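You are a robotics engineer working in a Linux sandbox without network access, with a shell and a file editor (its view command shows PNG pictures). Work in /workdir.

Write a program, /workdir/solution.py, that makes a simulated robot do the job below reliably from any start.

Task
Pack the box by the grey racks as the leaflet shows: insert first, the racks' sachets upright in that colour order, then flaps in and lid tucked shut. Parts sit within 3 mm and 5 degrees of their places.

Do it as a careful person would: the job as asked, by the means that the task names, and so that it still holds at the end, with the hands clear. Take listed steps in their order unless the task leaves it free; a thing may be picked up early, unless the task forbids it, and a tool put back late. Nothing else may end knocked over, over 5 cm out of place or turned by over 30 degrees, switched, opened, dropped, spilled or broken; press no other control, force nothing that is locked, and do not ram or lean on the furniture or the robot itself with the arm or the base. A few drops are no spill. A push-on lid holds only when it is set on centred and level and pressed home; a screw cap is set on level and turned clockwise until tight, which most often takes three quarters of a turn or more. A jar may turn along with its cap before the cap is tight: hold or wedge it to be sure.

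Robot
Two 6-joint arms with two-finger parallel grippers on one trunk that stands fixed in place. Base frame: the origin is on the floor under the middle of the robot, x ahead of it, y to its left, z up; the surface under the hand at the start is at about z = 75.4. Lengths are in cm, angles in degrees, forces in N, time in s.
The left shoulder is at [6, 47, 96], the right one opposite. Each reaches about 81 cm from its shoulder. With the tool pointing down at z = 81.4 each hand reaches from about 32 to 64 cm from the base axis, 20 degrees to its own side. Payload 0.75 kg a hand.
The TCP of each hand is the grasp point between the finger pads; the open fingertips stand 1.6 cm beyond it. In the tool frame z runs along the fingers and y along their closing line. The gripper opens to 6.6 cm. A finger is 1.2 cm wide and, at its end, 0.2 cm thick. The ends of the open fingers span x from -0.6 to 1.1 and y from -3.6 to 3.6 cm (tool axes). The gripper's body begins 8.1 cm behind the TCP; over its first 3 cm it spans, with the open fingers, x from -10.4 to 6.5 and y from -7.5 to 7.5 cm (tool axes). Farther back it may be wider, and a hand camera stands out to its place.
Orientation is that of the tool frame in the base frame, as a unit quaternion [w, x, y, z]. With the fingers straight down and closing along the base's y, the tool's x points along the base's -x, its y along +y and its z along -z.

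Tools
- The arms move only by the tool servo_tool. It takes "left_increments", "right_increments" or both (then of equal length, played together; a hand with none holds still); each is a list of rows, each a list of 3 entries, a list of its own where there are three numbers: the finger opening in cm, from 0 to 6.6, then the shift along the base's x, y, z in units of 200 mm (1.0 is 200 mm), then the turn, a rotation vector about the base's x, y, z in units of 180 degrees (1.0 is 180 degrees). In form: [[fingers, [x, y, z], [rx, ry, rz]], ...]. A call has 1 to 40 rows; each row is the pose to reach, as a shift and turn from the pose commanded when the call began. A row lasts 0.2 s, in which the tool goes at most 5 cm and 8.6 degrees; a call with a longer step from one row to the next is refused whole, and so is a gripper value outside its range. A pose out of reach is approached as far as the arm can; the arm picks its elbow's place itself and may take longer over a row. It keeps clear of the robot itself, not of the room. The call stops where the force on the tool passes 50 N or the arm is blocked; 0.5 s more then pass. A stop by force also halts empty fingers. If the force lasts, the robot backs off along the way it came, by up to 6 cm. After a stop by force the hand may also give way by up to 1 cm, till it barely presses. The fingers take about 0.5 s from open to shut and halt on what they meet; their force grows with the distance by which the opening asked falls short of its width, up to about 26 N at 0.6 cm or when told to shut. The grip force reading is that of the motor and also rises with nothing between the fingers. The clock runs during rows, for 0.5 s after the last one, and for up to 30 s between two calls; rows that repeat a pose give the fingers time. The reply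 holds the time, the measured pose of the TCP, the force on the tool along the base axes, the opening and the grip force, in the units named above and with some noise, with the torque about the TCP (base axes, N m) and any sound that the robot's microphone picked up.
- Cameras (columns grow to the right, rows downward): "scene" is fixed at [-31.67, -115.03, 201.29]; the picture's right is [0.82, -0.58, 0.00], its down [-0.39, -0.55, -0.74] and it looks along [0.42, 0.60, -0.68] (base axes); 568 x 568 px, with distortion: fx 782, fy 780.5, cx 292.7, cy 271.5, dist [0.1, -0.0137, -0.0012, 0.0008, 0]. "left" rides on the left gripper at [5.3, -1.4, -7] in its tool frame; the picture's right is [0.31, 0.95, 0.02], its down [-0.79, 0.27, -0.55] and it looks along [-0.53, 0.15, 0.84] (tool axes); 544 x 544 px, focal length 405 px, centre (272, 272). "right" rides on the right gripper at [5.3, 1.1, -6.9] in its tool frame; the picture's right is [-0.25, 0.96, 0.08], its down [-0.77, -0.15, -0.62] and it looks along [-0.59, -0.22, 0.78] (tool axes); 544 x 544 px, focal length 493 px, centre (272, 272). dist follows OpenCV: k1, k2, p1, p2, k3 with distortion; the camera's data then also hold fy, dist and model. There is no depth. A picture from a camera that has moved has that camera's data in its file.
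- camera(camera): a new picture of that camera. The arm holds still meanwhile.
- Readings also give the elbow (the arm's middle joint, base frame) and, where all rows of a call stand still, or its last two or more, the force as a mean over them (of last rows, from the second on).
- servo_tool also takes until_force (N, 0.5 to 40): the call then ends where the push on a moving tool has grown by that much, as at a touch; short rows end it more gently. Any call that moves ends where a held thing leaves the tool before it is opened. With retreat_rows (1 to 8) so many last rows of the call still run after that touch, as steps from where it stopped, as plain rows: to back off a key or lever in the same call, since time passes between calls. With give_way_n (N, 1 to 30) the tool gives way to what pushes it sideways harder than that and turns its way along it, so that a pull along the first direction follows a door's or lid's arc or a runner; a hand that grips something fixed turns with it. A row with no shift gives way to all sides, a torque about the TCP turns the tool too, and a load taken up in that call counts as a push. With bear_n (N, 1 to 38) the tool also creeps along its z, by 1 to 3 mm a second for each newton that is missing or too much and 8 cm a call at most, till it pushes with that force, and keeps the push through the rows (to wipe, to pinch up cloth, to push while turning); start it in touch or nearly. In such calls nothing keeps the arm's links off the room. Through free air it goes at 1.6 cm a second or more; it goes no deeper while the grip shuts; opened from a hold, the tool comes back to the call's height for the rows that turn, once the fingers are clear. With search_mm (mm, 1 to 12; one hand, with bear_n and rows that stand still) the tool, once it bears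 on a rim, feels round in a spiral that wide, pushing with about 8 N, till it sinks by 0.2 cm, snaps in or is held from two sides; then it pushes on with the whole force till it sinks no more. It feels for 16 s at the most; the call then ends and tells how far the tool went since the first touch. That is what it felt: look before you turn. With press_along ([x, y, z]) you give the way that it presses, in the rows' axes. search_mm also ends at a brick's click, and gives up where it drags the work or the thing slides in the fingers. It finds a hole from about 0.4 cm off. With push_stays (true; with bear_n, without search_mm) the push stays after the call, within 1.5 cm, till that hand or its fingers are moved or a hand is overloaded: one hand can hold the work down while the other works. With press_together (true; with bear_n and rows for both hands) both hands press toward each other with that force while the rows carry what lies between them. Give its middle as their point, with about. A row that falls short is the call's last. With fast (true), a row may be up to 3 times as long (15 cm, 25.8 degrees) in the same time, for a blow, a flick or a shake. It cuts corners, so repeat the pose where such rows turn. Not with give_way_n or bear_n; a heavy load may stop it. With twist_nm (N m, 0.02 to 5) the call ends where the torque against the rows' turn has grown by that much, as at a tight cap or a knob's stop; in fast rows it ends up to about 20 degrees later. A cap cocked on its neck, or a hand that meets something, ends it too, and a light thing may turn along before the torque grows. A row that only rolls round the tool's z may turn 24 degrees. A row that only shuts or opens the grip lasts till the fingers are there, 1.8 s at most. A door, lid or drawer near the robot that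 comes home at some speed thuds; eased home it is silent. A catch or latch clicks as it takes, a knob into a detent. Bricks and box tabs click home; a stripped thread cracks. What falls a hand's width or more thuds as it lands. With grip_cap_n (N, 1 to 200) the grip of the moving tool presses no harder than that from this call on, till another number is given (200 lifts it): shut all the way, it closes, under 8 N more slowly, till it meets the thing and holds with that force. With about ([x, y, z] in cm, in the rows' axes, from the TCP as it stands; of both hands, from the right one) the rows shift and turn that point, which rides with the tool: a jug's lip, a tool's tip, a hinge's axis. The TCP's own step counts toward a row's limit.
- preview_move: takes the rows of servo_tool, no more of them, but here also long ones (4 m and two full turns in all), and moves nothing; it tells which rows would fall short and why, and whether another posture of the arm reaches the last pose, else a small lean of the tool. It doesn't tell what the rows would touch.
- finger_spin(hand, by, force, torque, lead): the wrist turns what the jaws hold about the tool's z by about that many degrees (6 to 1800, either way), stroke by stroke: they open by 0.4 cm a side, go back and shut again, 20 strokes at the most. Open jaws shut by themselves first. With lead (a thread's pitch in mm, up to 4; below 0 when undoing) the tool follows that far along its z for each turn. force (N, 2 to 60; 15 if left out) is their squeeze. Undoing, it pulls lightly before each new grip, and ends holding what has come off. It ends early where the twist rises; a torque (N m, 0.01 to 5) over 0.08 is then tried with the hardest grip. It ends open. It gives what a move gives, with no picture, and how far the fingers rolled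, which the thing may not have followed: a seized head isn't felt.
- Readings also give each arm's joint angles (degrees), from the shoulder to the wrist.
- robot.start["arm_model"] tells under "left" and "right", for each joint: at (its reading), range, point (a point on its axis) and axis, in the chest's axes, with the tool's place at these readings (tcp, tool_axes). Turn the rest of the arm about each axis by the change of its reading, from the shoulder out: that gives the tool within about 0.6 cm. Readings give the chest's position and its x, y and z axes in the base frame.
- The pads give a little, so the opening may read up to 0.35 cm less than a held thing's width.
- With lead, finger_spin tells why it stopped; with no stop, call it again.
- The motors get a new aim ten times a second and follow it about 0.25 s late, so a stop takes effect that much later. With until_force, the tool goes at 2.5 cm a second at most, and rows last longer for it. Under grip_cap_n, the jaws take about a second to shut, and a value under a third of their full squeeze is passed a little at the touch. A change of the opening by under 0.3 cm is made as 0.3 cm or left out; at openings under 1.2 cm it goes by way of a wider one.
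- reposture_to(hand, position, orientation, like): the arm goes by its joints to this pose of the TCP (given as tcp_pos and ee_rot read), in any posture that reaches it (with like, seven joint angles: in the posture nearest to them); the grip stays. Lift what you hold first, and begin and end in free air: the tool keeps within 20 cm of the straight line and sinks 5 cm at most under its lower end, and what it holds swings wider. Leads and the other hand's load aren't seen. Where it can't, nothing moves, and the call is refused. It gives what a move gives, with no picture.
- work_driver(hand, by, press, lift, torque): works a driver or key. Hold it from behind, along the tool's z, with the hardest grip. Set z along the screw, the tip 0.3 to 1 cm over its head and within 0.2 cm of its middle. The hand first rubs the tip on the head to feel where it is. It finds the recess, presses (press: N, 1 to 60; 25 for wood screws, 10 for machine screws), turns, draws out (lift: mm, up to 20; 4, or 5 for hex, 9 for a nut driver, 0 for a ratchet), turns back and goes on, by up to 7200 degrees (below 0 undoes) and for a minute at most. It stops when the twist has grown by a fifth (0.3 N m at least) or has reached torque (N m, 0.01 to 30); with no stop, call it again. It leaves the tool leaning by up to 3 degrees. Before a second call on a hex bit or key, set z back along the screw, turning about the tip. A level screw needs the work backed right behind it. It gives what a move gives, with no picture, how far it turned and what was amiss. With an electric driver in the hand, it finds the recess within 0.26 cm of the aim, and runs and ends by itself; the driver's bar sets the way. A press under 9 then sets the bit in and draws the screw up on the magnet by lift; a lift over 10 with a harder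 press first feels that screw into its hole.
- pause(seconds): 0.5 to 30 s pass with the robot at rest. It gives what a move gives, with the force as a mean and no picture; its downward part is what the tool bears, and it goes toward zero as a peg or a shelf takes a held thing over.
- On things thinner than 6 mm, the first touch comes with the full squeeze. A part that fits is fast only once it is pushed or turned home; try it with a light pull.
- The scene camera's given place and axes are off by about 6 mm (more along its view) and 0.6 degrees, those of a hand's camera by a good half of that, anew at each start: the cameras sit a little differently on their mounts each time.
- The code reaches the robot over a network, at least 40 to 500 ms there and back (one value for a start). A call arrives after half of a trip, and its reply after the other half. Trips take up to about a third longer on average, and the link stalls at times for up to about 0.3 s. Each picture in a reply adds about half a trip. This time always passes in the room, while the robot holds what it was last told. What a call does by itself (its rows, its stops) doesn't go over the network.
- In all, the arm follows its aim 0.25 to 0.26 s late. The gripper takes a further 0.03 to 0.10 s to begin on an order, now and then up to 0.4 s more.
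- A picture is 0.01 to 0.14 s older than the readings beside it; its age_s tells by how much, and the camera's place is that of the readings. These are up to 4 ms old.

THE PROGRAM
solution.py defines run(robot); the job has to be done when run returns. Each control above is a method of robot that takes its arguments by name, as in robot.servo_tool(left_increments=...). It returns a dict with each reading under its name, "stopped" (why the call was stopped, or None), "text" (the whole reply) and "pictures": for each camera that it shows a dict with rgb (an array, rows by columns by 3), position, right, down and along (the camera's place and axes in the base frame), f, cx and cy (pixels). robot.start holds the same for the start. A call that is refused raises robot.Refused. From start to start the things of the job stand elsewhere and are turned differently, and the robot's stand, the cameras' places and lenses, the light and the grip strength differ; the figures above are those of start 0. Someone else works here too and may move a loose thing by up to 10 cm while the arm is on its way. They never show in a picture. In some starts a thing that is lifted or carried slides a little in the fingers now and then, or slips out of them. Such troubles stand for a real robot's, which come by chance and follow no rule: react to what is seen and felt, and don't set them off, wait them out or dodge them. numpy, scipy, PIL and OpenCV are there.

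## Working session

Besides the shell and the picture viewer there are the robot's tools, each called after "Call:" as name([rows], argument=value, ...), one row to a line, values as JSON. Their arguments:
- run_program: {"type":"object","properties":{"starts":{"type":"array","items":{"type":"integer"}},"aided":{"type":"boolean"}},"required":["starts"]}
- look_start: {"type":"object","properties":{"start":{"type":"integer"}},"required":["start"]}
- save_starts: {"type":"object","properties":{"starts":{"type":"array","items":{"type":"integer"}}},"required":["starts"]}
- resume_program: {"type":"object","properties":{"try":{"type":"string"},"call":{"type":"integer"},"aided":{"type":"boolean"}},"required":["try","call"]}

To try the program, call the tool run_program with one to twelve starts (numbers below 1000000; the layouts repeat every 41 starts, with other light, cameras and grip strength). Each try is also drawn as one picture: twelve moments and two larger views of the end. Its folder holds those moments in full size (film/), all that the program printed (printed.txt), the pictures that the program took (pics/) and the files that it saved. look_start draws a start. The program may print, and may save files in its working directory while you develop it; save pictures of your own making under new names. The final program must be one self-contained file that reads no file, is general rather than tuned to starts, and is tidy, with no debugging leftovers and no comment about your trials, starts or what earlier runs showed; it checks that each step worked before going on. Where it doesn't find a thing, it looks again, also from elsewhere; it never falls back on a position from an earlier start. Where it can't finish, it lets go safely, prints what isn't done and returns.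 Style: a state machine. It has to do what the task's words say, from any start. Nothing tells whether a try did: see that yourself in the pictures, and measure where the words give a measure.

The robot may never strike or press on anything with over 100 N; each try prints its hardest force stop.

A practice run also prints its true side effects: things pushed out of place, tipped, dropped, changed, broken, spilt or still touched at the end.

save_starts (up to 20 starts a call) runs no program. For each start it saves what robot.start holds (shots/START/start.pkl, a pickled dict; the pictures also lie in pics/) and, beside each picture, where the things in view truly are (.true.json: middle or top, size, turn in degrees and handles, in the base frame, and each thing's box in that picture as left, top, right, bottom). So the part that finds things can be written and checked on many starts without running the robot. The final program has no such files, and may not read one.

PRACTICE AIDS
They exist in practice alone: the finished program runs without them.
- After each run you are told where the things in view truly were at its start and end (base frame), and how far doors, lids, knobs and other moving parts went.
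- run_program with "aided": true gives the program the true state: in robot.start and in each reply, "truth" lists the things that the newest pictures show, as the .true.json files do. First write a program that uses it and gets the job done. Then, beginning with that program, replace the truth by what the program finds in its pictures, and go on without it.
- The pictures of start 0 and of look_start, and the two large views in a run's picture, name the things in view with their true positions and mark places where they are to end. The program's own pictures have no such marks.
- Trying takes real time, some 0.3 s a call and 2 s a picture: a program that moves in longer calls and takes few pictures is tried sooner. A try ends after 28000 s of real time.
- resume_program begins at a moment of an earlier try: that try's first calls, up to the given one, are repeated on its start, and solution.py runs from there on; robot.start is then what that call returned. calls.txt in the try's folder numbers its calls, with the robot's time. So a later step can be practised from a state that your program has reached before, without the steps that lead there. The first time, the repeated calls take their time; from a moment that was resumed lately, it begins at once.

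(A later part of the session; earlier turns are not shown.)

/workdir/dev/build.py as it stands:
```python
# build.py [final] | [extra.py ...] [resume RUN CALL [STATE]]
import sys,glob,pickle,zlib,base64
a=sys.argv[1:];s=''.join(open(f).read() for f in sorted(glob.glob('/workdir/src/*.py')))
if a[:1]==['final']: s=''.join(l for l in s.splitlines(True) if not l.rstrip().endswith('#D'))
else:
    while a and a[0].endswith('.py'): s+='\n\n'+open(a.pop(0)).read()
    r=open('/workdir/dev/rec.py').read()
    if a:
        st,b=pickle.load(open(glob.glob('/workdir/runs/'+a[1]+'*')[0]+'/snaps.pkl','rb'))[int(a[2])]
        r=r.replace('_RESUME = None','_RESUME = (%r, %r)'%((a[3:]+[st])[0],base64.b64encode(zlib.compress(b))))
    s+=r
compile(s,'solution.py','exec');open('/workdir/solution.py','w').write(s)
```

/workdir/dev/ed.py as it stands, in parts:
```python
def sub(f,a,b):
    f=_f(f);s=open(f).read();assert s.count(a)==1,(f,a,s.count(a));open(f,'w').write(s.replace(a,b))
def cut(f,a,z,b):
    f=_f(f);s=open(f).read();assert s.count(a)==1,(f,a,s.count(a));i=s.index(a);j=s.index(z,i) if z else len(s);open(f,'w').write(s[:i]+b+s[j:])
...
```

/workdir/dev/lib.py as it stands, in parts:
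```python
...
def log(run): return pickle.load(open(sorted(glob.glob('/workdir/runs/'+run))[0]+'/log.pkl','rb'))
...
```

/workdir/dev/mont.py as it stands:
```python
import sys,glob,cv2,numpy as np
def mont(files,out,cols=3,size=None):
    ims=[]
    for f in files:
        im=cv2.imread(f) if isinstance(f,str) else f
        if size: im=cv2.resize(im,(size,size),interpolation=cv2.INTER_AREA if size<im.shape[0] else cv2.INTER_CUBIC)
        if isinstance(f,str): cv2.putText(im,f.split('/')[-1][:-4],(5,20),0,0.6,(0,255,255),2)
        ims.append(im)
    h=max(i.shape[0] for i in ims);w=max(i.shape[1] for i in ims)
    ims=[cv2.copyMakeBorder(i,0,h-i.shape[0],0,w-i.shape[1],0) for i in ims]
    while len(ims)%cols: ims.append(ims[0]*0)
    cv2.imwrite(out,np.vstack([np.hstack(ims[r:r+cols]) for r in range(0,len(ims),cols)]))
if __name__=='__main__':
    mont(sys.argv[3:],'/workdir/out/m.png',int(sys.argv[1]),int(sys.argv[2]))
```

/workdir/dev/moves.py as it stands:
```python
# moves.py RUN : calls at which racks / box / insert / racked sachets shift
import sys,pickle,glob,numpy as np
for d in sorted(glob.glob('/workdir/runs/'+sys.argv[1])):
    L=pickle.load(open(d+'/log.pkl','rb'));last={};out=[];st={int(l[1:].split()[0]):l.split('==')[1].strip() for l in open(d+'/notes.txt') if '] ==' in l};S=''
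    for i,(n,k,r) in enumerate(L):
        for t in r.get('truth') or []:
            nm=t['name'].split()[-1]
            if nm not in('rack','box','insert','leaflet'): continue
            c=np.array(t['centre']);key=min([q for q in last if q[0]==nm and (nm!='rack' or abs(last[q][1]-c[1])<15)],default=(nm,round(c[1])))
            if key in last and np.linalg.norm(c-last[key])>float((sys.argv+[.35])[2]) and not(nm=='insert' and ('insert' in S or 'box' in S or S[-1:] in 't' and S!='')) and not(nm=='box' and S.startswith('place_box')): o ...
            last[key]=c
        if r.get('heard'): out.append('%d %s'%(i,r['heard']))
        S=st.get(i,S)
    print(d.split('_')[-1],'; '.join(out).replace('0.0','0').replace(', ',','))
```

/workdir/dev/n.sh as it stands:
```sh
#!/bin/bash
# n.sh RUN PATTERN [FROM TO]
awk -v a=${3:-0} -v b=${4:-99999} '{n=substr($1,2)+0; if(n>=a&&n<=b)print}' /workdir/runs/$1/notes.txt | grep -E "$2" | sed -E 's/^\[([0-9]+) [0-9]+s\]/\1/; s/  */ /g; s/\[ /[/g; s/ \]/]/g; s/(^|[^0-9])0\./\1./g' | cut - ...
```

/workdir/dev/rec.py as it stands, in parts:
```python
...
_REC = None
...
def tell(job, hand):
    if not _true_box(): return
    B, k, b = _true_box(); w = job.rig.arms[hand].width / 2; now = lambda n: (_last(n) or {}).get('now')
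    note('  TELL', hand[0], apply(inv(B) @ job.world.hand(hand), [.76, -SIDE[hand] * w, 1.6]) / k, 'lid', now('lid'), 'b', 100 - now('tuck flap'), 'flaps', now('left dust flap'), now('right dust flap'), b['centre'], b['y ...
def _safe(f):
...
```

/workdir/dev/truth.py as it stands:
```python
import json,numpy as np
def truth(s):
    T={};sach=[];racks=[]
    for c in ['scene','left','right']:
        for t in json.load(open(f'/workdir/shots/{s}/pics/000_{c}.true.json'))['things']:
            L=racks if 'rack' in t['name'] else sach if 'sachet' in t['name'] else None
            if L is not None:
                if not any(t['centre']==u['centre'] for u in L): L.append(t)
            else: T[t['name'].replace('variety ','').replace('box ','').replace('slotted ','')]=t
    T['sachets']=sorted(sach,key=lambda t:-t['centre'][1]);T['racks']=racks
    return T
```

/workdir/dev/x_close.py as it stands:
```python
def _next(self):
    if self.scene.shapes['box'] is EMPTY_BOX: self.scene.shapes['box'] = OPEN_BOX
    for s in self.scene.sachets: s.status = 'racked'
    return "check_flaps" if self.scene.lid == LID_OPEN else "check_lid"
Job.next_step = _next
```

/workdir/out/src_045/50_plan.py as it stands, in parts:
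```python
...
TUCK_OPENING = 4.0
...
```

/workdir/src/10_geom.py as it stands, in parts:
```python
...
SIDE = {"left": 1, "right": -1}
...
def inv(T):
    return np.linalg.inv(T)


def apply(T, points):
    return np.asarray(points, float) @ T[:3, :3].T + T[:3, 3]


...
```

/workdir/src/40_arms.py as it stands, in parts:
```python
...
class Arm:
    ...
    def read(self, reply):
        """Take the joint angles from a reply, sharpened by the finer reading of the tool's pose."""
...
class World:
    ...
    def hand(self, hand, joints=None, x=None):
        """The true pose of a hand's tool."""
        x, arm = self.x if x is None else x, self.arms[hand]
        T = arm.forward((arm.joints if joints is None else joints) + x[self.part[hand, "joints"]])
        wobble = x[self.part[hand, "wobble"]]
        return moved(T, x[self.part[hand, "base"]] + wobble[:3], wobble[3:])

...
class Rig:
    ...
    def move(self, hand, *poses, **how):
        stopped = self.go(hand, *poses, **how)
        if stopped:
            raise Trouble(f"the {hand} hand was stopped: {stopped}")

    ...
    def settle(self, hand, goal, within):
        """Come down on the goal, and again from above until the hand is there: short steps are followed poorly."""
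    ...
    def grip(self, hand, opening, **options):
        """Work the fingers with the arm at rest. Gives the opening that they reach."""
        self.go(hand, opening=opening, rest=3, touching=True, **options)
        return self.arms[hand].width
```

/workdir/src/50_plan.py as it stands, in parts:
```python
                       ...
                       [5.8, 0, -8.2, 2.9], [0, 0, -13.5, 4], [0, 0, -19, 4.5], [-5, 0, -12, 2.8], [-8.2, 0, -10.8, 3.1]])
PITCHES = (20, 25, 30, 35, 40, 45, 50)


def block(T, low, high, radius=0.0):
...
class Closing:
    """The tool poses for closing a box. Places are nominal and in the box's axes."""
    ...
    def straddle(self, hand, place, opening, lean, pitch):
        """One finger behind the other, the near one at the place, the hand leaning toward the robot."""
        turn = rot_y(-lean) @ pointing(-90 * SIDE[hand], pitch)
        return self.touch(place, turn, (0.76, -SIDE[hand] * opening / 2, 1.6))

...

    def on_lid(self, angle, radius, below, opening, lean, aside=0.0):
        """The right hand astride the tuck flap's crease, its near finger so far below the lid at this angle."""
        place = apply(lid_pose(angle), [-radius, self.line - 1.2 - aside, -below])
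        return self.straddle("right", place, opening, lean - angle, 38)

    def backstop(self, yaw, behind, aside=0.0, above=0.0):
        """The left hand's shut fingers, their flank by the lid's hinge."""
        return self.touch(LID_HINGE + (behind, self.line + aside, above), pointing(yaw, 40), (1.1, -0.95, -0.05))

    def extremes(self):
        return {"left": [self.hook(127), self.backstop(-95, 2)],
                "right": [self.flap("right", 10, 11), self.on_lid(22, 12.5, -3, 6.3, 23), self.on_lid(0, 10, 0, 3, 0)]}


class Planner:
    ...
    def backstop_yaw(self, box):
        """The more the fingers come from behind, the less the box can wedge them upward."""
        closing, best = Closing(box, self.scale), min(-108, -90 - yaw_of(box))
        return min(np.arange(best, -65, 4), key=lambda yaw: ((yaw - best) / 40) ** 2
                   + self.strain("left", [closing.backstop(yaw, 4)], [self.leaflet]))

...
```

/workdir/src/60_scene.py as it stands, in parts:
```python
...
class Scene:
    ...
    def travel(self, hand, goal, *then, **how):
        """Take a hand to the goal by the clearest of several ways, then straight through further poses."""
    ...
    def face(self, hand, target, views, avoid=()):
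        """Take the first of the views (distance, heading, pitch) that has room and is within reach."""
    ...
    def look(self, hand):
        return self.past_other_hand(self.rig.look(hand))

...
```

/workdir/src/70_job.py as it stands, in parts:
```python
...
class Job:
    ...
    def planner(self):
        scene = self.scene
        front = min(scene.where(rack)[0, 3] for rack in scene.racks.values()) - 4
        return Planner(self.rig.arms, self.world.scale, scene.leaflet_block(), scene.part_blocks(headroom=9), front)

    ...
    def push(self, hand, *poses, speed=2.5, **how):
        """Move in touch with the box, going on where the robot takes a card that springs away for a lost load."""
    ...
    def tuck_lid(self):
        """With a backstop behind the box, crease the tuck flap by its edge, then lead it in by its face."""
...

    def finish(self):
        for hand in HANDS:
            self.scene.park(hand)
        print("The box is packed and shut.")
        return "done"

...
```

View /workdir/out/m.png

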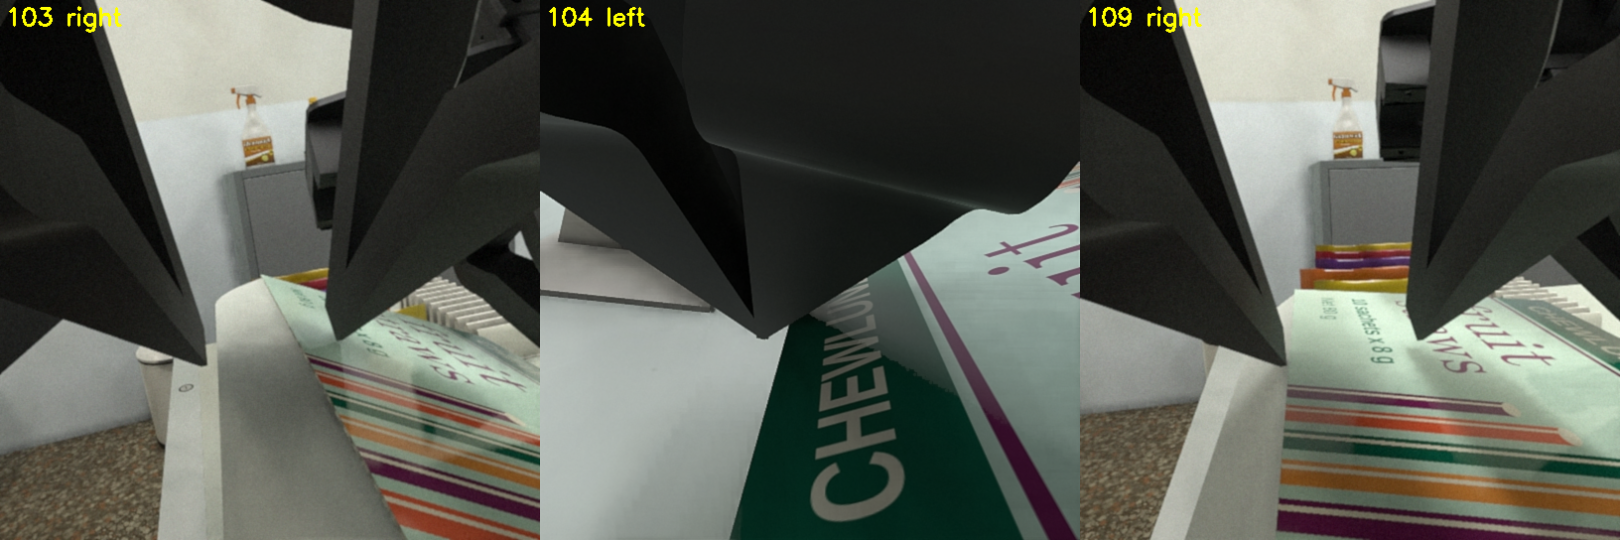

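```bash
cd /workdir && python3 dev/moves.py "046_start56" | cut -c1-200 | head; python3 dev/moves.py "046_start75" | cut -c1-200 | head -8; W=150 dev/n.sh 046_start74 "==|TELL" 85 175 | sed -E 's/flaps.*\] -[0-9.]+ / /; s/\.00//g; s/ F .*//' | awk '{printf "%s | ", $0} NR%2==0{print ""}' | cut -c1-200; cat dev/lib.py | head -40
```

```text
start56 50 place_box:rack[-2.4,4.9,0]; 51 place_box:rack[0.1,0.5,-0.1]; 64 fold_flaps:box[0.5,-0.5,0]; 64 thud,thud; 75 fold_flaps:box[0.5,-0.3,0]; 75 thud,thud; 76 fold_flaps:box[-0.2,0.4,0]; 86 thud
start75 56 thud,thud; 66 thud; 73 lower_lid:box[0.5,2.3,0]; 78 check_lid:box[0.4,1.8,0]; 83 thud; 84 lower_lid:box[-1.6,0.5,0]; 92 thud,thud
85 == tuck_lid | 91 TELL l [6.17 -2.71 5.58] lid 27.60 b 38  0 L [5.77 6.64] w  | 
92 TELL r [-6.59 -2.73 9.11] lid 23.70 b 38  0 L [5.68 6.64] w 6.30 | 93 TELL r [-5.38 -2.39 8.32] lid 26.20 b 52.40  0 L [5.13 6.65] w 6.30 | 
94 TELL r [-4.96 -2.49 7.91] lid 26.90 b 68.40  0 L [5.13 6.55] w 6.33 | 95 TELL r [-4.55 -2.52 7.75] lid 27.70 b 83  0 L [5.13 6.55] w 6.33 | 
96 TELL r [-4.28 -2.46 7.6] lid 28.10 b 94.30  0 thud L [5.11 6.56] w 6.33 | 97 TELL r [-5.89 -2.3 10.75] lid 27.50 b 37.20  0 thud L [5.16 6.67] w 6.30 | 
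98 TELL r [-5.64 -2.77 11.28] lid 27.70 b 38.70  0 thud L [5.05 6.74] w 3.01 | 101 TELL r [-6.14 -2.74 8.96] lid 15.40 b 39.40  0 L [5.05 6.74] w 3.01 | 
102 TELL r [-5.21 -2.78 8.16] lid 8.60 b 40.30  0 L [5.07 6.74] w 3.01 | 103 TELL r [-5.11 -2.62 8.06] lid 7.30 b 40.30  0 L [4.99 6.74] w 3.04 | 
104 TELL r [-4.95 -2.7 7.37] lid 2.70 b 40.30  2 L [5.09 6.44] w 3.08 | 106 TELL r [-5.14 -2.69 6.95] lid 1.50 b 40.30  0 L [4.89 6.64] w 3.04 | 
107 TELL r [-5.16 -2.62 6.9] lid .90 b 36.70  0 L [4.91 6.76] w 3.08 | 108 TELL r [-5.41 -2.95 6.92] lid 1.70 b 36.10  0 L [4.92 6.75] w 3.01 | 
109 TELL r [-5.53 -2.99 7.68] lid 2.20 b 36.10  0 L [4.93 6.75] w 3.01 | 110 TELL r [-5.39 -2.98 7.29] lid .80 b 32.30  0 L [4.9 6.75] w 2.97 | 
111 TELL r [-4.4 -5.78 11.45] lid 17.90 b 36.10  0 L [4.92 6.75] w 3.01 | 112 TELL l [6.41 7.42 10.91] lid 18 b 36.10  0 L [5.88 11.97] w  | 
112 == check_lid | 114 == tuck_lid | 
120 TELL l [5.67 -2.93 5.85] lid 18 b 36.10  0 L [5.17 6.91] w  | 121 TELL r [-7.5 -2.42 8.36] lid 17.80 b 36.10  0 L [5.17 6.91] w 6.30 | 
122 TELL r [-5.92 -2.47 7.41] lid 17.50 b 36.10  0 L [5.04 6.91] w 6.30 | 123 TELL r [-5.51 -2.34 7.35] lid 20.30 b 53.60  0 L [4.94 6.92] w 6.33 | 
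124 TELL r [-5.23 -2.28 7.19] lid 21.60 b 65.20  0 L [4.89 6.82] w 6.37 | 125 TELL r [-4.8 -2.36 7.09] lid 22.80 b 80.80  0 L [4.86 6.83] w 6.33 | 
126 TELL r [-6.48 -2.43 10.1] lid 20 b 34.30  0 L [4.89 6.93] w 6.30 | 127 TELL r [-6.22 -2.44 10.47] lid 19 b 35.40  0 L [4.89 6.93] w 3.01 | 
130 TELL r [-6.54 -2.55 8.75] lid 13.70 b 35.40  0 L [4.89 6.93] w 3.01 | 131 TELL r [-5.56 -2.5 8.15] lid 9.30 b 41.70  0 L [4.91 6.94] w 3.01 | 
132 TELL r [-5.21 -2.6 7.94] lid 6.80 b 41.90  0 L [4.89 6.94] w 3.01 | 133 TELL r [-5.14 -2.49 7.88] lid 6.10 b 41.90  0 L [4.78 7.01] w 3.04 | 
135 TELL r [-5.15 -2.52 7.11] lid 1.90 b 41.90  0 L [4.76 7.03] w 3.04 | 136 TELL r [-5.12 -2.51 6.93] lid .90 b 36  0 L [4.78 7.16] w 3.04 | 
137 TELL r [-5.72 -2.81 6.86] lid 2.20 b 35.10  0 L [4.74 7.13] w 3.01 | 138 TELL r [-6. -2.8 7.6] lid .90 b 35.40  0 L [4.73 7.13] w 3.01 | 
139 TELL r [-5.94 -2.77 7.33] lid .50 b 26.80  0 L [4.72 7.13] w 2.97 | 140 TELL r [-5.16 -5.7 11.56] lid 16.90 b 39.70  0 L [4.71 7.13] w 3.01 | 
141 TELL l [6.48 7.2 10.92] lid 17.10 b 39.70  0 L [5.87 11.97] w  | 141 == check_lid | 
143 == tuck_lid | 149 TELL l [5.54 -2.94 5.92] lid 17.10 b 39.70  0 L [5.05 6.97] w  | 
150 TELL r [-7.53 -2.44 8.19] lid 16.70 b 39.70  0 L [5.05 6.97] w 6.30 | 151 TELL r [-5.94 -2.24 7.32] lid 17 b 42.60  0 L [4.93 6.97] w 6.30 | 
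152 TELL r [-5.38 -2.29 7.23] lid 19.60 b 65.60  0 L [4.91 7.02] w 6.33 | 153 TELL r [-4.82 -2.27 7.05] lid 20.70 b 83.50  0 L [4.93 7.02] w 6.33 | 
154 TELL r [-4.49 -2.36 7.] lid 21.20 b 93.90  0 thud L [4.85 7.02] w 6.33 | 155 TELL r [-6.17 -2.19 9.97] lid 21.90 b 34.80  0 L [4.88 7.03] w 6.30 | 
156 TELL r [-5.93 -2.52 10.18] lid 19.80 b 36  0 thud, thud L [4.8 7.13] w 3.01 | 159 TELL r [-6.3 -2.44 8.97] lid 15 b 36.20  0 L [4.8 7.13] w 3.01 | 
160 TELL r [-5.26 -2.44 8.25] lid 8.60 b 37.90  0 L [4.8 7.13] w 3.01 | 161 TELL r [-5.11 -2.38 8.1] lid 7.20 b 37.90  0 L [4.71 7.16] w 3.04 | 
162 TELL r [-5.02 -2.35 8.12] lid 7.30 b 37.90  1 L [4.77 7.11] w 3.04 | 164 TELL r [-5.13 -2.3 6.95] lid 1 b 38  0 L [4.67 7.19] w 3.04 | 
165 TELL r [-5.13 -2.33 6.96] lid .90 b 36.10  0 L [4.67 7.3] w 3.04 | 166 TELL r [-5.59 -2.74 6.95] lid 2.10 b 35  0 L [4.64 7.3] w 3.01 | 
167 TELL r [-5.62 -2.76 7.72] lid 1.70 b 35.10  0 L [4.75 7.3] w 3.01 | 168 TELL r [-5.41 -2.74 7.41] lid .60 b 30.40  0 L [4.74 7.3] w 2.97 | 
169 TELL r [-4.53 -5.64 11.63] lid 16.80 b 35.50  0 L [4.74 7.3] w 3.01 | 170 TELL l [6.15 7.73 10.93] lid 16.90 b 35.50  0 L [5.5 11.99] w  | 
170 == check_lid | 172 == tuck_lid | 
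172 == tuck_lid | 
import glob,pickle,sys
sys.path.insert(0,'/workdir/dev')
for _f in sorted(glob.glob('/workdir/src/*.py')): exec(compile(open(_f).read(),_f,'exec'))
from truth import truth
from mont import mont
np.set_printoptions(precision=2,suppress=True,linewidth=200)
def start(s): return pickle.load(open(f'/workdir/shots/{s}/start.pkl','rb'))
def log(run): return pickle.load(open(sorted(glob.glob('/workdir/runs/'+run))[0]+'/log.pkl','rb'))
class _Fake:
    def __init__(s,L): s.start=L[0][2];s.Refused=RuntimeError
    def camera(s,camera): return s.reply
def survey(s):
    """rig, {(hand,tag):picture}, truth"""
    L=log(f'011_start{s}');f=_Fake(L);rig=Rig(f);P={}
    for n,k,r in L[1:]:
        if n=='servo_tool':
            for a in rig.arms.values(): a.read(r)
        elif 'tag' in r: f.reply=r;P[k['camera'],r['tag']]=rig.look(k['camera'])
    al=[t for _,_,r in L for t in r.get('truth',[])]
    get=lambda n:sorted({tuple(np.round(np.array(t['centre'])/2)):t for t in al[::-1] if t['name'].endswith(n)}.values(),key=lambda t:-t['centre'][1])
    b=get('variety box')[0];k=b['size'][0]/14;z=b['foot_top_z'][0]
    ps=lambda t,p=180:pose((0,0,wrap(t['yaw']+90,p)),t['centre'][:2]+[z])
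    T={'k':k,'z':z,'box':ps(b,360),'insert':ps(get('insert')[0]),'left rack':ps(get('rack')[0]),'right rack':ps(get('rack')[-1]),'sachets':get('sachet'),'leaflet':(get('leaflet')+[None])[0]}
    return rig,P,T
SURVEYED=[0,3,4,12,14,15,26,28,29,36]
def bgr(p): return np.ascontiguousarray(p.rgb.clip(0,255).astype(np.uint8)[...,::-1])
def draw(p,shape=None,T=None,im=None,col=(0,255,0),z=1):
    if im is None: im=cv2.resize(bgr(p),None,fx=z,fy=z,interpolation=cv2.INTER_CUBIC)
    z=im.shape[0]/544
    if shape is not None:
        for u in p.outline(shape,T)[1]: cv2.circle(im,tuple(np.rint(((u+.5)*z-.5)*8).astype(int).tolist()),8,col,-1,cv2.LINE_AA,3)
    return im
def up(im,text=''):
    im=np.ascontiguousarray(im[::-1,::-1]);cv2.putText(im,str(text),(5,25),0,.8,(0,255,255),2);return im
NAME={'orange':'orange','lemon':'yellow','apple':'green','berry':'red','grape':'purple'}
_c=[[x,0,z] for x,z in((-SACHET_X,0),(SACHET_X,0),(SACHET_X,-5.9),(-SACHET_X,-5.9))];SACH=Shape([[_c[i],_c[(i+1)%4]] for i in range(4)],step=.3)
```

```bash
cd /workdir && cat src/40_arms.py
```

```text
# ---------------------------------------------------------------- the robot

class Trouble(Exception):
    """A step did not work."""


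class Arm:
    """One arm's kinematics, its readings and the play that friction gives its joints."""

    JOINTS = [0, 1, 3, 4, 5, 6]

    def __init__(self, start, hand):
        model = start["arm_model"][hand]
        chest = pose(Rotation.from_matrix(np.transpose(start["chest axes"])).as_rotvec(degrees=True),
                     start["chest position"])
        self.hand = hand
        self.home = np.array(model["at"])[self.JOINTS]
        self.range = np.array(model["range"])[self.JOINTS]
        self.points = apply(chest, model["point"])[self.JOINTS]
        self.axes = unit(np.array(model["axis"])[self.JOINTS] @ chest[:3, :3].T)
        self.tool = chest @ pose(Rotation.from_matrix(np.transpose(model["tool_axes"])).as_rotvec(degrees=True),
                                 model["tcp"])
        self.shoulder, elbow, wrist = self.points[[1, 2, 4]]
        self.span = norm(elbow - self.shoulder) + norm(wrist - elbow)
        self.wrist = apply(inv(self.tool), wrist)
        self.lead = np.zeros(6)
        self.opening = float(np.clip(start[hand + "_gripper_width"], 0, 6.6))
        self.mount = None
        self.read(start)

    def read(self, reply):
        """Take the joint angles from a reply, sharpened by the finer reading of the tool's pose."""
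        joints = np.array(reply[self.hand + "_joint angles"])[self.JOINTS]
        T, J = self.forward(joints, slopes=True)
        weights = np.array([50, 50, 50, 8, 8, 8])
        A = np.vstack([J * weights[:, None], 20 * np.eye(6)])
        b = np.r_[np.concatenate(gap(T, read_pose(reply, self.hand))) * weights, np.zeros(6)]
        self.joints = joints + np.linalg.lstsq(A, b, rcond=None)[0]
        self.width = reply[self.hand + "_gripper_width"]
        self.squeezes = reply[self.hand + "_grip_force"] > 2
        self.reading = read_pose(reply, self.hand)

    def forward(self, joints, slopes=False):
        T, axes, points = np.eye(4), [], []
        for axis, point, angle in zip(self.axes, self.points, joints - self.home):
            axes.append(T[:3, :3] @ axis)
            points.append(apply(T, point))
            link = pose(axis * angle)
            link[:3, 3] = point - link[:3, :3] @ point
            T = T @ link
        T = T @ self.tool
        if not slopes:
            return T
        return T, np.hstack([np.radians(np.cross(axes, T[:3, 3] - points)), axes]).T

    def inverse(self, goal, joints):
        """The joint angles near the given ones that reach the goal, or None."""
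        weights = np.array([1, 1, 1, 0.3, 0.3, 0.3])
        for _ in range(40):
            T, J = self.forward(joints, slopes=True)
            error, J = np.concatenate(gap(T, goal)) * weights, J * weights[:, None]
            if norm(error) < 0.003:
                return joints
            step = np.linalg.solve(J.T @ J + 1e-5 * np.eye(6), J.T @ error)
            joints = np.clip(joints + step * min(1, 15 / np.abs(step).max()), self.range[:, 0] + 3, self.range[:, 1] - 3)
        return None

    def slack_in_reach(self, T):
        """How much farther the wrist could be from the shoulder."""
        return self.span - norm(apply(T, self.wrist) - self.shoulder)

    def play(self, T):
        """How far each joint's aim must lead before it moves; the shoulder's grows with its load."""
        out = norm((apply(T, self.wrist) - self.shoulder)[:2])
        return np.array([0.07, max(0.4, 0.0235 * out), 0.35, 0.15, 0.15, 0.05])

    def aims(self, path):
        """Aims that lead each joint through the path of joint angles in spite of its play and its lag."""
        at, lead, step, aims = self.joints, self.lead, np.zeros(6), []
        for joints in path:
            if ((np.abs(step) > 2) & (step * (joints - at) < 0)).any():
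                aims += [at + lead] * 2
            step = joints - at
            goes = (np.abs(step) > 0.08) | (step * lead > 1e-4)
            lead = np.where(goes, np.sign(step) * self.play(self.forward(joints)), lead)
            if not aims and np.abs(lead - self.lead).max() > 0.5:
                aims.append(at + lead)
            at = np.where(goes, joints, at)
            aims.append(at + lead)
        return aims, lead


class World:
    """A Kalman filter over the arms' errors, the table's height, the scale and the things' places."""

    WOBBLE = np.array([0.07, 0.07, 0.05, 0.2, 0.2, 0.2])
    THINGS = ("box", "insert")

    def __init__(self, arms):
        self.arms = arms
        priors = {"table": ([75.2], [1.0]), "scale": ([1.0], [0.025])}
        for hand in HANDS:
            priors[hand, "joints"] = np.zeros(6), [0.6, 1.0, 1.2, 1.5, 2.5, 3.5]
            priors[hand, "base"] = np.zeros(3), [0.3, 0.3, 0.3]
            priors[hand, "wobble"] = np.zeros(6), self.WOBBLE
        for name in self.THINGS:
            priors[name] = np.zeros(3), [1, 1, 1]
        ends = np.cumsum([len(mean) for mean, _ in priors.values()])
        self.part = {key: slice(end - len(priors[key][0]), end) for key, end in zip(priors, ends)}
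        self.x = np.concatenate([mean for mean, _ in priors.values()])
        self.P = spread(*np.concatenate([sigma for _, sigma in priors.values()]))

    @property
    def scale(self):
        return self.x[self.part["scale"]][0]

    @property
    def table(self):
        return self.x[self.part["table"]][0]

    def thing(self, name, x=None):
        x = self.x if x is None else x
        px, py, yaw = x[self.part[name]]
        return pose((0, 0, yaw), (px, py, x[self.part["table"]][0]))

    def hand(self, hand, joints=None, x=None):
        """The true pose of a hand's tool."""
        x, arm = self.x if x is None else x, self.arms[hand]
        T = arm.forward((arm.joints if joints is None else joints) + x[self.part[hand, "joints"]])
        wobble = x[self.part[hand, "wobble"]]
        return moved(T, x[self.part[hand, "base"]] + wobble[:3], wobble[3:])

    def joints_for(self, hand, T, near):
        """The joint readings at which a hand is truly at T, or None."""
        offsets, base, wobble = (self.x[self.part[hand, key]] for key in ("joints", "base", "wobble"))
        joints = self.arms[hand].inverse(moved(T, -base - wobble[:3], -wobble[3:]), near + offsets)
        return None if joints is None else joints - offsets

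    def camera(self, picture, x=None):
        return self.hand(picture.hand, picture.joints, x) @ self.arms[picture.hand].mount

    def view(self, picture, T, x=None):
        """The pose T in a picture's camera axes, in nominal lengths."""
        x = self.x if x is None else x
        seen = inv(self.camera(picture, x)) @ T
        seen[:3, 3] /= x[self.part["scale"]][0]
        return seen

    def unview(self, picture, seen):
        T = seen.copy()
        T[:3, 3] *= self.scale
        return self.camera(picture) @ T

    def fade(self, key, keep, sigmas):
        part = self.part[key]
        self.P[part, :] *= keep
        self.P[:, part] *= keep
        self.P[part, part] += spread(*sigmas)

    def hand_went(self, hand, distance):
        keep = np.exp(-distance / 25)
        self.x[self.part[hand, "wobble"]] *= keep
        self.fade((hand, "wobble"), keep, self.WOBBLE * np.sqrt(1 - keep ** 2))

    def put(self, name, T, doubt):
        """Take a thing to be about at T, whatever was known of it."""
        self.x[self.part[name]] = T[0, 3], T[1, 3], yaw_of(T)
        self.fade(name, 0, (doubt, doubt, 5 * doubt))

    def loosen(self, name, doubt):
        self.fade(name, 1, (doubt, doubt, 5 * doubt))

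    def expect(self, name, picture):
        """A thing's expected pose in a picture, its slopes by the state and its covariance."""
        expected = self.view(picture, self.thing(name))
        A = np.zeros((6, len(self.x)))
        for key in ("table", "scale", name, *((picture.hand, k) for k in ("joints", "base", "wobble"))):
            for i in range(len(self.x))[self.part[key]]:
                x = self.x.copy()
                x[i] += 1e-3
                A[:, i] = difference(expected, self.view(picture, self.thing(name, x), x)) / 1e-3
        return expected, A, A @ self.P @ A.T + spread(0.03, 0.03, 0.04, 0.2, 0.2, 0.1)

    def measure(self, name, picture, shape, least=0.6, widths=(8, 5, 3, 2, 1.2), start=None):
        """Fit a thing in a picture and learn from it if the fit is good. Gives the fit, or None."""
        expected, A, cov = self.expect(name, picture)
        fit = fit_shape(picture, shape, expected, cov, widths, start)
        if fit.support < least or fit.change @ np.linalg.solve(cov, fit.change) > 60:
            return None
        gain = self.P @ A.T @ np.linalg.inv(cov)
        self.x += gain @ fit.change
        self.P -= gain @ (cov - fit.cov) @ gain.T
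        self.P = (self.P + self.P.T) / 2
        return fit


class Rig:
    """Moves the hands to true poses and takes their pictures."""

    def __init__(self, robot):
        self.robot = robot
        self.arms = {hand: Arm(robot.start, hand) for hand in HANDS}
        self.world = World(self.arms)

    def look(self, hand):
        arm = self.arms[hand]
        raw = self.robot.camera(camera=hand)["pictures"][hand]
        picture = Picture(raw, hand, arm.joints)
        if arm.mount is None:
            axes = Rotation.from_matrix(np.column_stack([raw["right"], raw["down"], raw["along"]]))
            given = inv(arm.reading) @ pose(axes.as_rotvec(degrees=True), raw["position"])
            arm.mount = camera_on_hand(picture, given, arm.width)
            if arm.mount is None:
                raise Trouble(f"the {hand} camera doesn't show its fingers")
        for piece in FINGER_PIECES:
            for corners in both_sides([np.add(piece, [0, arm.width / 2, 0])]):
                picture.cover(apply(inv(arm.mount), corners))
        return picture

    def path(self, hand, poses, speed):
        """Joint angles, one set a row, along straight lines through the poses; None if out of reach."""
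        here, joints, path = self.world.hand(hand), self.arms[hand].joints, []
        for goal in poses:
            by, turn = gap(here, goal)
            rows = int(np.ceil(max(norm(by) / (0.2 * speed), norm(turn) / min(7.0, 0.6 * speed + 1), 1e-6)))
            for part in np.arange(1, rows + 1) / rows:
                joints = self.world.joints_for(hand, moved(here, part * by, part * turn), joints)
                if joints is None:
                    return None
                path.append(joints)
            here = goal
        return path

    def go(self, hand, *poses, **how):
        return self.go_both({hand: poses}, **how)

    def go_both(self, routes, speed=16.0, opening=None, rest=1, touching=False, **options):
        """Take each hand through its poses. Gives the reason if the robot stopped early."""
        aimed, leads, before = {}, {}, {}
        for hand, poses in routes.items():
            arm, path = self.arms[hand], self.path(hand, poses, speed)
            if path is None:
                raise Trouble(f"a place is out of the {hand} hand's reach")
            aims, leads[hand] = arm.aims(path)
            aimed[hand] = self.within_row_limits(arm, [arm.joints + arm.lead] + aims)
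            before[hand] = arm.joints
            arm.opening = arm.opening if opening is None else float(opening)
        length = max(len(aims) for aims in aimed.values()) + rest
        stopped = None
        for first in range(0, length - 1, 40):
            rows = {}
            for hand, aims in aimed.items():
                arm = self.arms[hand]
                base, *goals = [arm.forward(aims[min(i, len(aims) - 1)]) for i in range(first, min(first + 41, length))]
                rows[hand + "_increments"] = [[arm.opening, (by / 20).tolist(), (turn / 180).tolist()]
                                              for by, turn in (gap(base, goal) for goal in goals)]
            reply = self.robot.servo_tool(**rows, **options)
            for arm in self.arms.values():
                arm.read(reply)
            stopped = reply["stopped"] or ("a row fell short" if "hand out of reach" in reply["text"] else None)
            if stopped:
                break
        for hand, aims in aimed.items():
            arm = self.arms[hand]
            behind, play = aims[-1] - arm.joints, arm.play(arm.reading)
            went = arm.joints - before[hand]
            if stopped:
                arm.lead = np.zeros(6)
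            elif touching:
                arm.lead = behind
            else:
                far, slid = np.ptp(aims, axis=0) > 2 * play + 0.5, np.abs(went) > 0.12
                arm.lead = np.select([far, slid], [leads[hand], np.sign(went) * play], behind).clip(-play, play)
            self.world.hand_went(hand, np.abs(went).max())
        return stopped

    @staticmethod
    def within_row_limits(arm, aims):
        out = aims[:1]
        for a, b in zip(aims, aims[1:]):
            by, turn = gap(arm.forward(a), arm.forward(b))
            out += list(np.linspace(a, b, int(max(norm(by) / 4.6, norm(turn) / 8.0, np.abs(b - a).max() / 15)) + 2)[1:])
        return out

    def move(self, hand, *poses, **how):
        stopped = self.go(hand, *poses, **how)
        if stopped:
            raise Trouble(f"the {hand} hand was stopped: {stopped}")

    def lift(self, hand, height, **how):
        self.move(hand, moved(self.world.hand(hand), (0, 0, height)), **how)

    def settle(self, hand, goal, within):
        """Come down on the goal, and again from above until the hand is there: short steps are followed poorly."""
        for hops in range(8):
            self.move(hand, *[moved(goal, (0, 0, 1.4))] * (hops > 0), goal, speed=4.5, rest=0)
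            error = apply(rot_z(-yaw_of(goal)), gap(goal, self.world.hand(hand))[0])
            note('  settle', hand[0], hops, error)  #D
            if (np.abs(error) < np.multiply(within, 1 + 0.12 * hops)).all():
                break

    def grip(self, hand, opening, **options):
        """Work the fingers with the arm at rest. Gives the opening that they reach."""
        self.go(hand, opening=opening, rest=3, touching=True, **options)
        return self.arms[hand].width
```

```bash
cd /workdir && awk '/def tuck_lid/,/def press_lid/' out/src_045/70_job.py; grep -n "def on_lid" -A 10 out/src_045/50_plan.py; sed -n 1,95p src/20_shapes.py
```

```text
    def tuck_lid(self):
        """Bend the tuck flap against a backstop, and lead it inside the front wall."""
        scene, closing = self.scene, Closing(self.scene.box, self.world.scale)
        scene.travel("right", closing.shoehorn(-7.3, 14, 12), opening=TUCK_OPENING * self.world.scale)
        self.push("right", closing.shoehorn(-7.3, 7.9, 12), speed=5)
        yaw = self.planner().backstop_yaw(scene.box)
        scene.travel("left", closing.backstop(yaw, 2, 6, 5), opening=0)
        self.rig.move("left", closing.backstop(yaw, 1.5), speed=8)
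        self.rig.settle("left", closing.backstop(yaw, 0.7), (0.6, 0.3, 0.2))
        self.push("left", closing.backstop(yaw, -0.2))
        for stage in ((-6.3, 7.85, 12), (-5.5, 7.75, 17), (-4.7, 7.55, 20), (-4.6, 6.0, 26), (-4.6, 5.7, 19), (-4.6, 5.7, 12),
                      (-4.8, 6.0, 7), (-5.2, 7.1, -2)):
            self.push("right", closing.shoehorn(*stage), speed=3)
        self.push("right", closing.shoehorn(-5, 8.5, 0))
        self.push("left", closing.backstop(yaw, 1.5), closing.backstop(yaw, 2, 10, 5), speed=6)
        self.press(closing)
        return "check_lid"

    def press(self, closing):
        self.push("right", closing.shoehorn(-4, 8.5, 4), closing.shoehorn(-4, 5.8, 4))
        self.push("right", closing.shoehorn(-4, 12, 4), speed=6)

    def press_lid(self):

# ---------------------------------------------------------------- the things' shapes
# Sizes are nominal: the common scale of box, insert, racks and sachets is measured.
# Box axes: origin in the middle of its foot, x toward the lid's hinge, y to the left.

BOX_X, BOX_Y, BOX_Z = 5.2, 6.98, 6.6
LID_HINGE = np.array([5.21, 0.0, 6.75])
LID_LENGTH, TUCK_LENGTH, FLAP_LENGTH = 10.17, 1.93, 2.5
LID_OPEN, TUCK_OPEN, FLAP_OPEN = 115.0, 37.0, 118.0
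RIB_PITCH, RIB_X, RIB_FLANK, RIB_TOP = 1.268, 2.2, 2.39, 2.7
INSERT_X, INSERT_Y = 4.88, 6.69
SACHET_X, SACHET_HEIGHT = 4.62, 5.9
RACK_FLOOR, RACK_PITCH, BOX_FLOOR, SEAT_FLOOR = 0.82, 3.09, 0.16, 0.35
HUES = {"red": 1, "orange": 23, "yellow": 48, "green": 105, "purple": -78}
LEAFLET_Y, LEAFLET_TOP, LEAFLET_LEAN = 21.2, 30.6, 15.0
LEAFLET_CELL, LEAFLET_ROWS = 10.3, (27.5, 18.5, 9.55)


class Shape:
    """Straight edges to look for, and the parallelograms that may hide them."""

    def __init__(self, edges, faces=(), step=0.4):
        self.edges = edges = np.asarray(edges, float)
        span = edges[:, 1] - edges[:, 0]
        counts = np.maximum(1, np.rint(norm(span) / step)).astype(int)
        self.edge = np.repeat(np.arange(len(edges)), counts)
        part = np.concatenate([(np.arange(n) + 0.5) / n for n in counts])
        self.points = edges[self.edge, 0] + part[:, None] * span[self.edge]
        self.along = unit(span)[self.edge]
        self.faces = faces = np.asarray(faces, float).reshape(-1, 3, 3)
        u, v = faces[:, 1] - faces[:, 0], faces[:, 2] - faces[:, 0]
        self.corners = faces[:, 0]
        self.to_face = np.linalg.inv(np.stack([u, v, unit(np.cross(u, v))], 2))

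    def hides(self, points, eye):
        a = np.einsum("fij,nfj->nfi", self.to_face, points[:, None] - self.corners)
        b = np.einsum("fij,fj->fi", self.to_face, eye - self.corners)
        beyond = (a[..., 2] * b[:, 2] < 0) & (np.abs(a[..., 2]) > 0.07)
        hit = a[..., :2] + a[..., 2:] / (a[..., 2:] - b[:, 2:] + 1e-12) * (b[:, :2] - a[..., :2])
        return (beyond & ((hit > 0) & (hit < 1)).all(-1)).any(1)


def both_sides(items):
    items = np.asarray(items, float)
    return list(items) + list(items * [1, -1, 1])


def lid_pose(angle):
    """Axes of the lid in the box: origin on the hinge, the lid lying along -x."""
    return pose((0, angle, 0), LID_HINGE)


def tuck_pose(angle, bend):
    """Axes of the tuck flap in the box: origin on its crease, the flap lying along -x."""
    return lid_pose(angle) @ pose((0, -bend, 0), (-LID_LENGTH, 0, 0))


def flap_parts(side, angle):
    y = side * (BOX_Y - FLAP_LENGTH * np.cos(np.radians(angle)))
    z = BOX_Z + FLAP_LENGTH * np.sin(np.radians(angle))
    a, b, c, d = [-4.32, side * BOX_Y, 6.55], [-3.85, y, z], [4.52, y, z], [4.92, side * BOX_Y, 6.55]
    return [[a, b], [b, c], [c, d]], [[a, d, [a[0], y, z]]]


def lid_parts(angle, bend):
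    hinge = LID_HINGE + [0, 6.88, 0]
    crease, tip, far = apply(tuck_pose(angle, bend), [[0, 6.9, 0], [-TUCK_LENGTH, 5.8, 0], [-TUCK_LENGTH, 6.9, 0]])
    flip = np.array([1, -1, 1])
    return (both_sides([[hinge, crease]]) + [[crease, crease * flip], [tip, tip * flip]],
            [[hinge, hinge * flip, crease], [crease, crease * flip, far]])


BOX_WALLS = [np.multiply(wall, [BOX_X * side, BOX_Y * side, BOX_Z]) for side in (1, -1)
             for wall in ([[1, -1, 0], [1, 1, 0], [1, -1, 1]], [[-1, 1, 0], [1, 1, 0], [-1, 1, 1]])]


def box_shape(empty=False, lid=(LID_OPEN, TUCK_OPEN), flaps=(FLAP_OPEN, FLAP_OPEN)):
    """The box; a lid or flaps given as None are left out."""
    x, y, z = BOX_X, BOX_Y, BOX_Z
    edges = [[[-5.12, -y, z], [-5.12, y, z]], [[x, -y, 6.7], [x, y, 6.7]], [[-x, -y, 0], [-x, y, 0]]]
    edges += both_sides([[[-x, y, 6.55], [x, y, 6.55]], [[-x, y, 0], [-5.12, y, z]], [[x, y, 0], [x, y, z]],
                         [[-x, y + 0.08, 0.05], [x, y + 0.08, 0.05]]])
    faces = list(BOX_WALLS)
    if empty:
        edges += [[[x, -y, 0.1], [x, y, 0.1]]] + both_sides([[[-x, y - 0.08, 0.15], [x, y - 0.08, 0.15]]])
    parts = [flap_parts(side, angle) for side, angle in zip((1, -1), flaps or ())]
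    for more_edges, more_faces in parts + ([lid_parts(*lid)] if lid else []):
        edges += more_edges
        faces += more_faces
    return Shape(edges, faces)


def insert_shape(in_box=False):
    edges, faces = [], []
    for y, s in itertools.product(RIB_PITCH * np.arange(-5, 6), (1, -1)):
```

```bash
cd /workdir && cat > /tmp/a.py <<'E'
exec(open('dev/lib.py').read())
for run,a,b in(('046_start59',95,102),('046_start74',91,98),('046_start74',149,156)):
    L=log(run)
    print(run,[(i,L[i][2].get('right_gripper_width'),L[i][2].get('right_grip_force')) for i in range(a,b)])
t=[t for t in L[150][2]['truth'] if 'box' in t['name']]
for x in t: print(x)
E
python3 /tmp/a.py; W=150 dev/n.sh 038_start0 "==|TELL" | sed -E 's/\.00//g' | tail -24
```

```text
046_start59 [(95, 6.29, 0.1), (96, 6.29, 0.0), (97, 6.29, 0.0), (98, 6.33, 1.4), (99, 6.33, 1.3), (100, 6.33, 1.5), (101, 6.29, 0.0)]
046_start74 [(91, 6.3, 0.0), (92, 6.3, 0.1), (93, 6.3, 0.4), (94, 6.33, 1.9), (95, 6.33, 1.2), (96, 6.33, 1.5), (97, 6.3, 0.1)]
046_start74 [(149, 6.3, 0.1), (150, 6.3, 0.1), (151, 6.3, 0.9), (152, 6.33, 2.2), (153, 6.33, 1.7), (154, 6.33, 1.6), (155, 6.3, 0.0)]
{'name': 'variety box', 'centre': [43.2, 5.8, 78.7], 'size': [13.8, 10.3, 6.5], 'yaw': -77.0, 'tilt': 0, 'foot_top_z': [75.5, 82.0]}
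{'name': 'variety box tuck flap', 'centre': [38.0, 4.7, 84.6], 'handles': [[37.4, 4.5, 84.4]], 'moves': 'turns', 'axis': [-0.22, 0.98, 0.0], 'pivot': [38.8, 4.9, 85.0], 'now': 60.3, 'shut_open': [10.0, 80.0]}
{'name': 'variety box lid', 'centre': [43.4, 5.9, 83.6], 'handles': [[38.9, 4.9, 85.0]], 'moves': 'turns', 'axis': [-0.22, 0.98, 0.0], 'pivot': [48.2, 7.0, 82.1], 'now': 16.7, 'shut_open': [0.0, 115.0]}
{'name': 'variety box right dust flap', 'centre': [44.7, 0.4, 82.1], 'handles': [[44.2, 1.3, 82.3]], 'moves': 'turns', 'axis': [0.98, 0.22, 0.0], 'pivot': [44.7, -0.8, 82.0], 'now': 6.1, 'shut_open': [0.0, 150.0]}
{'name': 'variety box left dust flap', 'centre': [42.2, 11.4, 82.1], 'handles': [[42.2, 10.4, 82.3]], 'moves': 'turns', 'axis': [-0.98, -0.22, 0.0], 'pivot': [41.7, 12.5, 82.0], 'now': 6.1, 'shut_open': [0.0, 150.0]}
400 TELL l [-1.2 10.54 7.78] lid 36 b 38 flaps 13.40 13.40 [36.1, 2.6, 78.7] -97 0 
401 TELL l [-.96 17.28 14.34] lid 36 b 38 flaps 13.40 13.40 [36.1, 2.6, 78.7] -97 0 
402 TELL r [-1.75 -4.77 7.35] lid 4.30 b 38 flaps 2.20 2.20 [36.1, 2.6, 78.7] -97 0 
403 TELL r [-1.74 -4.65 13.38] lid 26.70 b 38 flaps 9.60 9.60 [36.1, 2.6, 78.7] -97 0 
403 == check_lid
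405 == tuck_lid
407 TELL r [-7.36 -1.46 7.77] lid 12.30 b 38 flaps 4.70 4.70 [36.1, 2.6, 78.7] -97 0 
411 TELL l [5.46 .67 5.8] lid 12.60 b 38 flaps 4.80 4.80 [35.9, 2.7, 78.7] -97 0 
412 TELL r [-6.46 -1.46 7.65] lid 12.70 b 38.20 flaps 4.80 4.80 [35.9, 2.7, 78.7] -97 0 
413 TELL r [-5.97 -1.42 7.54] lid 15.60 b 62.90 flaps 5.70 5.70 [36.1, 2.7, 78.7] -97 0 
414 TELL r [-5.03 -1.26 7.72] lid 20.40 b 87.50 flaps 7.30 7.30 [36.1, 2.8, 78.7] -98 0 
415 TELL r [-4.93 -1.26 6.65] lid 13.90 b 90.20 flaps 5.20 5.20 [36.1, 2.9, 78.6] -97 0 thud
416 TELL r [-4.85 -1.35 6.38] lid 8.90 b 104.80 flaps 3.60 3.60 [36.1, 2.9, 78.7] -97 0 
417 TELL r [-4.8 -1.26 6.35] lid 5.20 b 105.20 flaps 2.50 2.50 [36.0, 2.9, 78.7] -97 0 
418 TELL r [-4.81 -1.29 6.67] lid 4.80 b 102.10 flaps 2.40 2.40 [36.1, 3.0, 78.9] -97 3 
419 TELL r [-5.32 -1.19 7.2] lid 3.10 b 92.70 flaps 1.80 1.80 [36.0, 2.9, 78.7] -95 0 
420 TELL r [-4.97 -1.45 8.18] lid 2.80 b 92.50 flaps 1.80 1.80 [36.0, 2.9, 78.7] -95 0 
421 TELL l [7.72 10. 10.84] lid 2.90 b 92.50 flaps 1.80 1.80 [36.0, 2.9, 78.7] -95 0 
422 TELL r [-4.02 -1.33 6.73] lid - b 90.10 flaps .90 .90 [36.0, 3.0, 78.7] -95 0 thud, thud
423 TELL r [-4.01 -1.44 6.68] lid - b 90 flaps .90 .90 [36.2, 3.4, 78.7] -96 0 
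424 TELL r [-4.07 -1.31 6.67] lid - b 90 flaps .90 .90 [36.5, 3.7, 78.7] -96 0 
425 TELL r [-4.5 -2.3 11.61] lid - b 90 flaps .90 .90 [36.5, 3.8, 78.7] -96 0 
425 == check_lid
427 == done
```

```bash
cd /workdir && cp -r src out/src_046 && cat dev/ed.py && cat > /tmp/e.py <<'E'
exec(open('dev/ed.py').read())
sub(40,'''        self.squeezes = reply[self.hand + "_grip_force"] > 2
''','''        self.force = reply[self.hand + "_grip_force"]
        self.squeezes = self.force > 2
''')
cut(50,'    def on_lid(','    def backstop(','''    def astride(self, x, z, lean, opening=TUCK_OPENING, aside=0.0):
        """The right hand's near finger before the tuck flap and the far one over the lid."""
        return self.straddle("right", (x, self.line - 1.2 - aside, z), opening, lean, 38)

''')
sub(50,'self.on_lid(22, 12.5, -3, 6.3, 23), self.on_lid(0, 10, 0, 3, 0)','self.astride(-7.4, 13, 9), self.astride(-4.8, 6.6, 0)')
sub(50,'PITCHES = (20, 25, 30, 35, 40, 45, 50)\n','PITCHES = (20, 25, 30, 35, 40, 45, 50)\nTUCK_OPENING = 4.6\n')
cut(70,'    def tuck_lid(','    def finish(','''    def tuck_lid(self):
        """With a backstop behind the box, bend the tuck flap by its edge, then lead it in by its face."""
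        scene, arm, closing = self.scene, self.rig.arms["right"], Closing(self.scene.box, self.world.scale)
        yaw = self.planner().backstop_yaw(scene.box)
        scene.travel("right", closing.astride(-7.5, 14, 9, aside=4), opening=TUCK_OPENING)
        self.rig.grip("left", 0)
        scene.travel("left", closing.backstop(yaw, 2, 6, 5))
        self.rig.move("left", closing.backstop(yaw, 1.8, 0, 1.5), speed=8)
        self.rig.settle("left", closing.backstop(yaw, 1.6), (0.6, 0.4, 0.25))
        self.push("left", closing.backstop(yaw, -0.2))
        self.push("right", closing.astride(-7.7, 11, 9), closing.astride(-7.7, 7.8, 9), speed=5)
        for x in np.arange(-6.8, -4.5, 0.4):
            self.push("right", closing.astride(x, 7.8, 9))
            if arm.force > 0.65:
                break
        self.push("right", closing.astride(x + 0.5, 7.8, 16))
        self.push("right", closing.astride(x + 1.6, 7.8, 19))
        scene.look('right')  #D
        for lean in (12, 7, 2):
            self.push("right", closing.astride(x + 1.6, 8.3, lean))
        scene.look('right')  #D
        self.push("right", closing.astride(x + 1.6, 8.3, 8))
        width = self.rig.grip("right", 0, grip_cap_n=5)
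        tell(self, 'right'); scene.look('right')  #D
        tool = self.world.hand("right")
        down = closing.astride(x + 1.4, 6.3, 12)[:3, 3] - closing.astride(x + 1.6, 8.3, 8)[:3, 3]
        self.push("right", closing.astride(x + 1.5, 7.3, 10))
        self.push("right", closing.astride(x + 1.45, 6.4, 12))
        scene.look('right')  #D
        self.rig.grip("right", arm.width + 1.2)
        tell(self, 'right')  #D
        self.push("right", closing.astride(x + 1, 8, 8), closing.astride(x + 1, 10, 8))
        self.push("left", closing.backstop(yaw, 1.5), closing.backstop(yaw, 2, 10, 5), speed=6)
        return "press_lid"

    def press_lid(self):
        closing = Closing(self.scene.box, self.world.scale)
        self.scene.travel("right", closing.astride(-4.1, 11, 0, 2), opening=2)
        self.push("right", closing.astride(-4.1, 8.5, 0, 2), closing.astride(-4.1, 5.8, 0, 2))
        self.push("right", closing.astride(-4.1, 11, 0, 2), speed=6)
        return "done"

''')
sub('dev/rec.py',"""'flaps', now('left dust flap'), now('right dust flap'), b['centre'], b['yaw'], b['tilt'], _REC.log[-1][2].get('heard') or '', 'L', apply(inv(B) @ job.world.hand('left'), [1.1, -.95, -.05])[::2] / k, 'w', 2 * w, 'F', _REC.log[-1][2]['right_wrist_force'][::2], _REC.log[-1][2]['left_wrist_force'][0])""",
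"""'w', 2 * w, 'G', _REC.log[-1][2][hand + '_grip_force'], 'lean %.0f' % np.degrees(SIDE[hand] * np.arctan2(*(inv(B) @ job.world.hand(hand))[[2, 0], 1] * [1, SIDE[hand]])), b['centre'], b['yaw'], b['tilt'], _REC.log[-1][2].get('heard') or '', 'flaps', now('left dust flap'), now('right dust flap'))""")
E
python3 /tmp/e.py && python3 dev/build.py dev/x_close.py resume 046_start59 89
```

```text
def sub(f,a,b):
    f=_f(f);s=open(f).read();assert s.count(a)==1,(f,a,s.count(a));open(f,'w').write(s.replace(a,b))
def cut(f,a,z,b):
    f=_f(f);s=open(f).read();assert s.count(a)==1,(f,a,s.count(a));i=s.index(a);j=s.index(z,i) if z else len(s);open(f,'w').write(s[:i]+b+s[j:])
def _f(f):
    import glob;return glob.glob('/workdir/src/%d_*.py'%f)[0] if isinstance(f,int) else '/workdir/'+f
```

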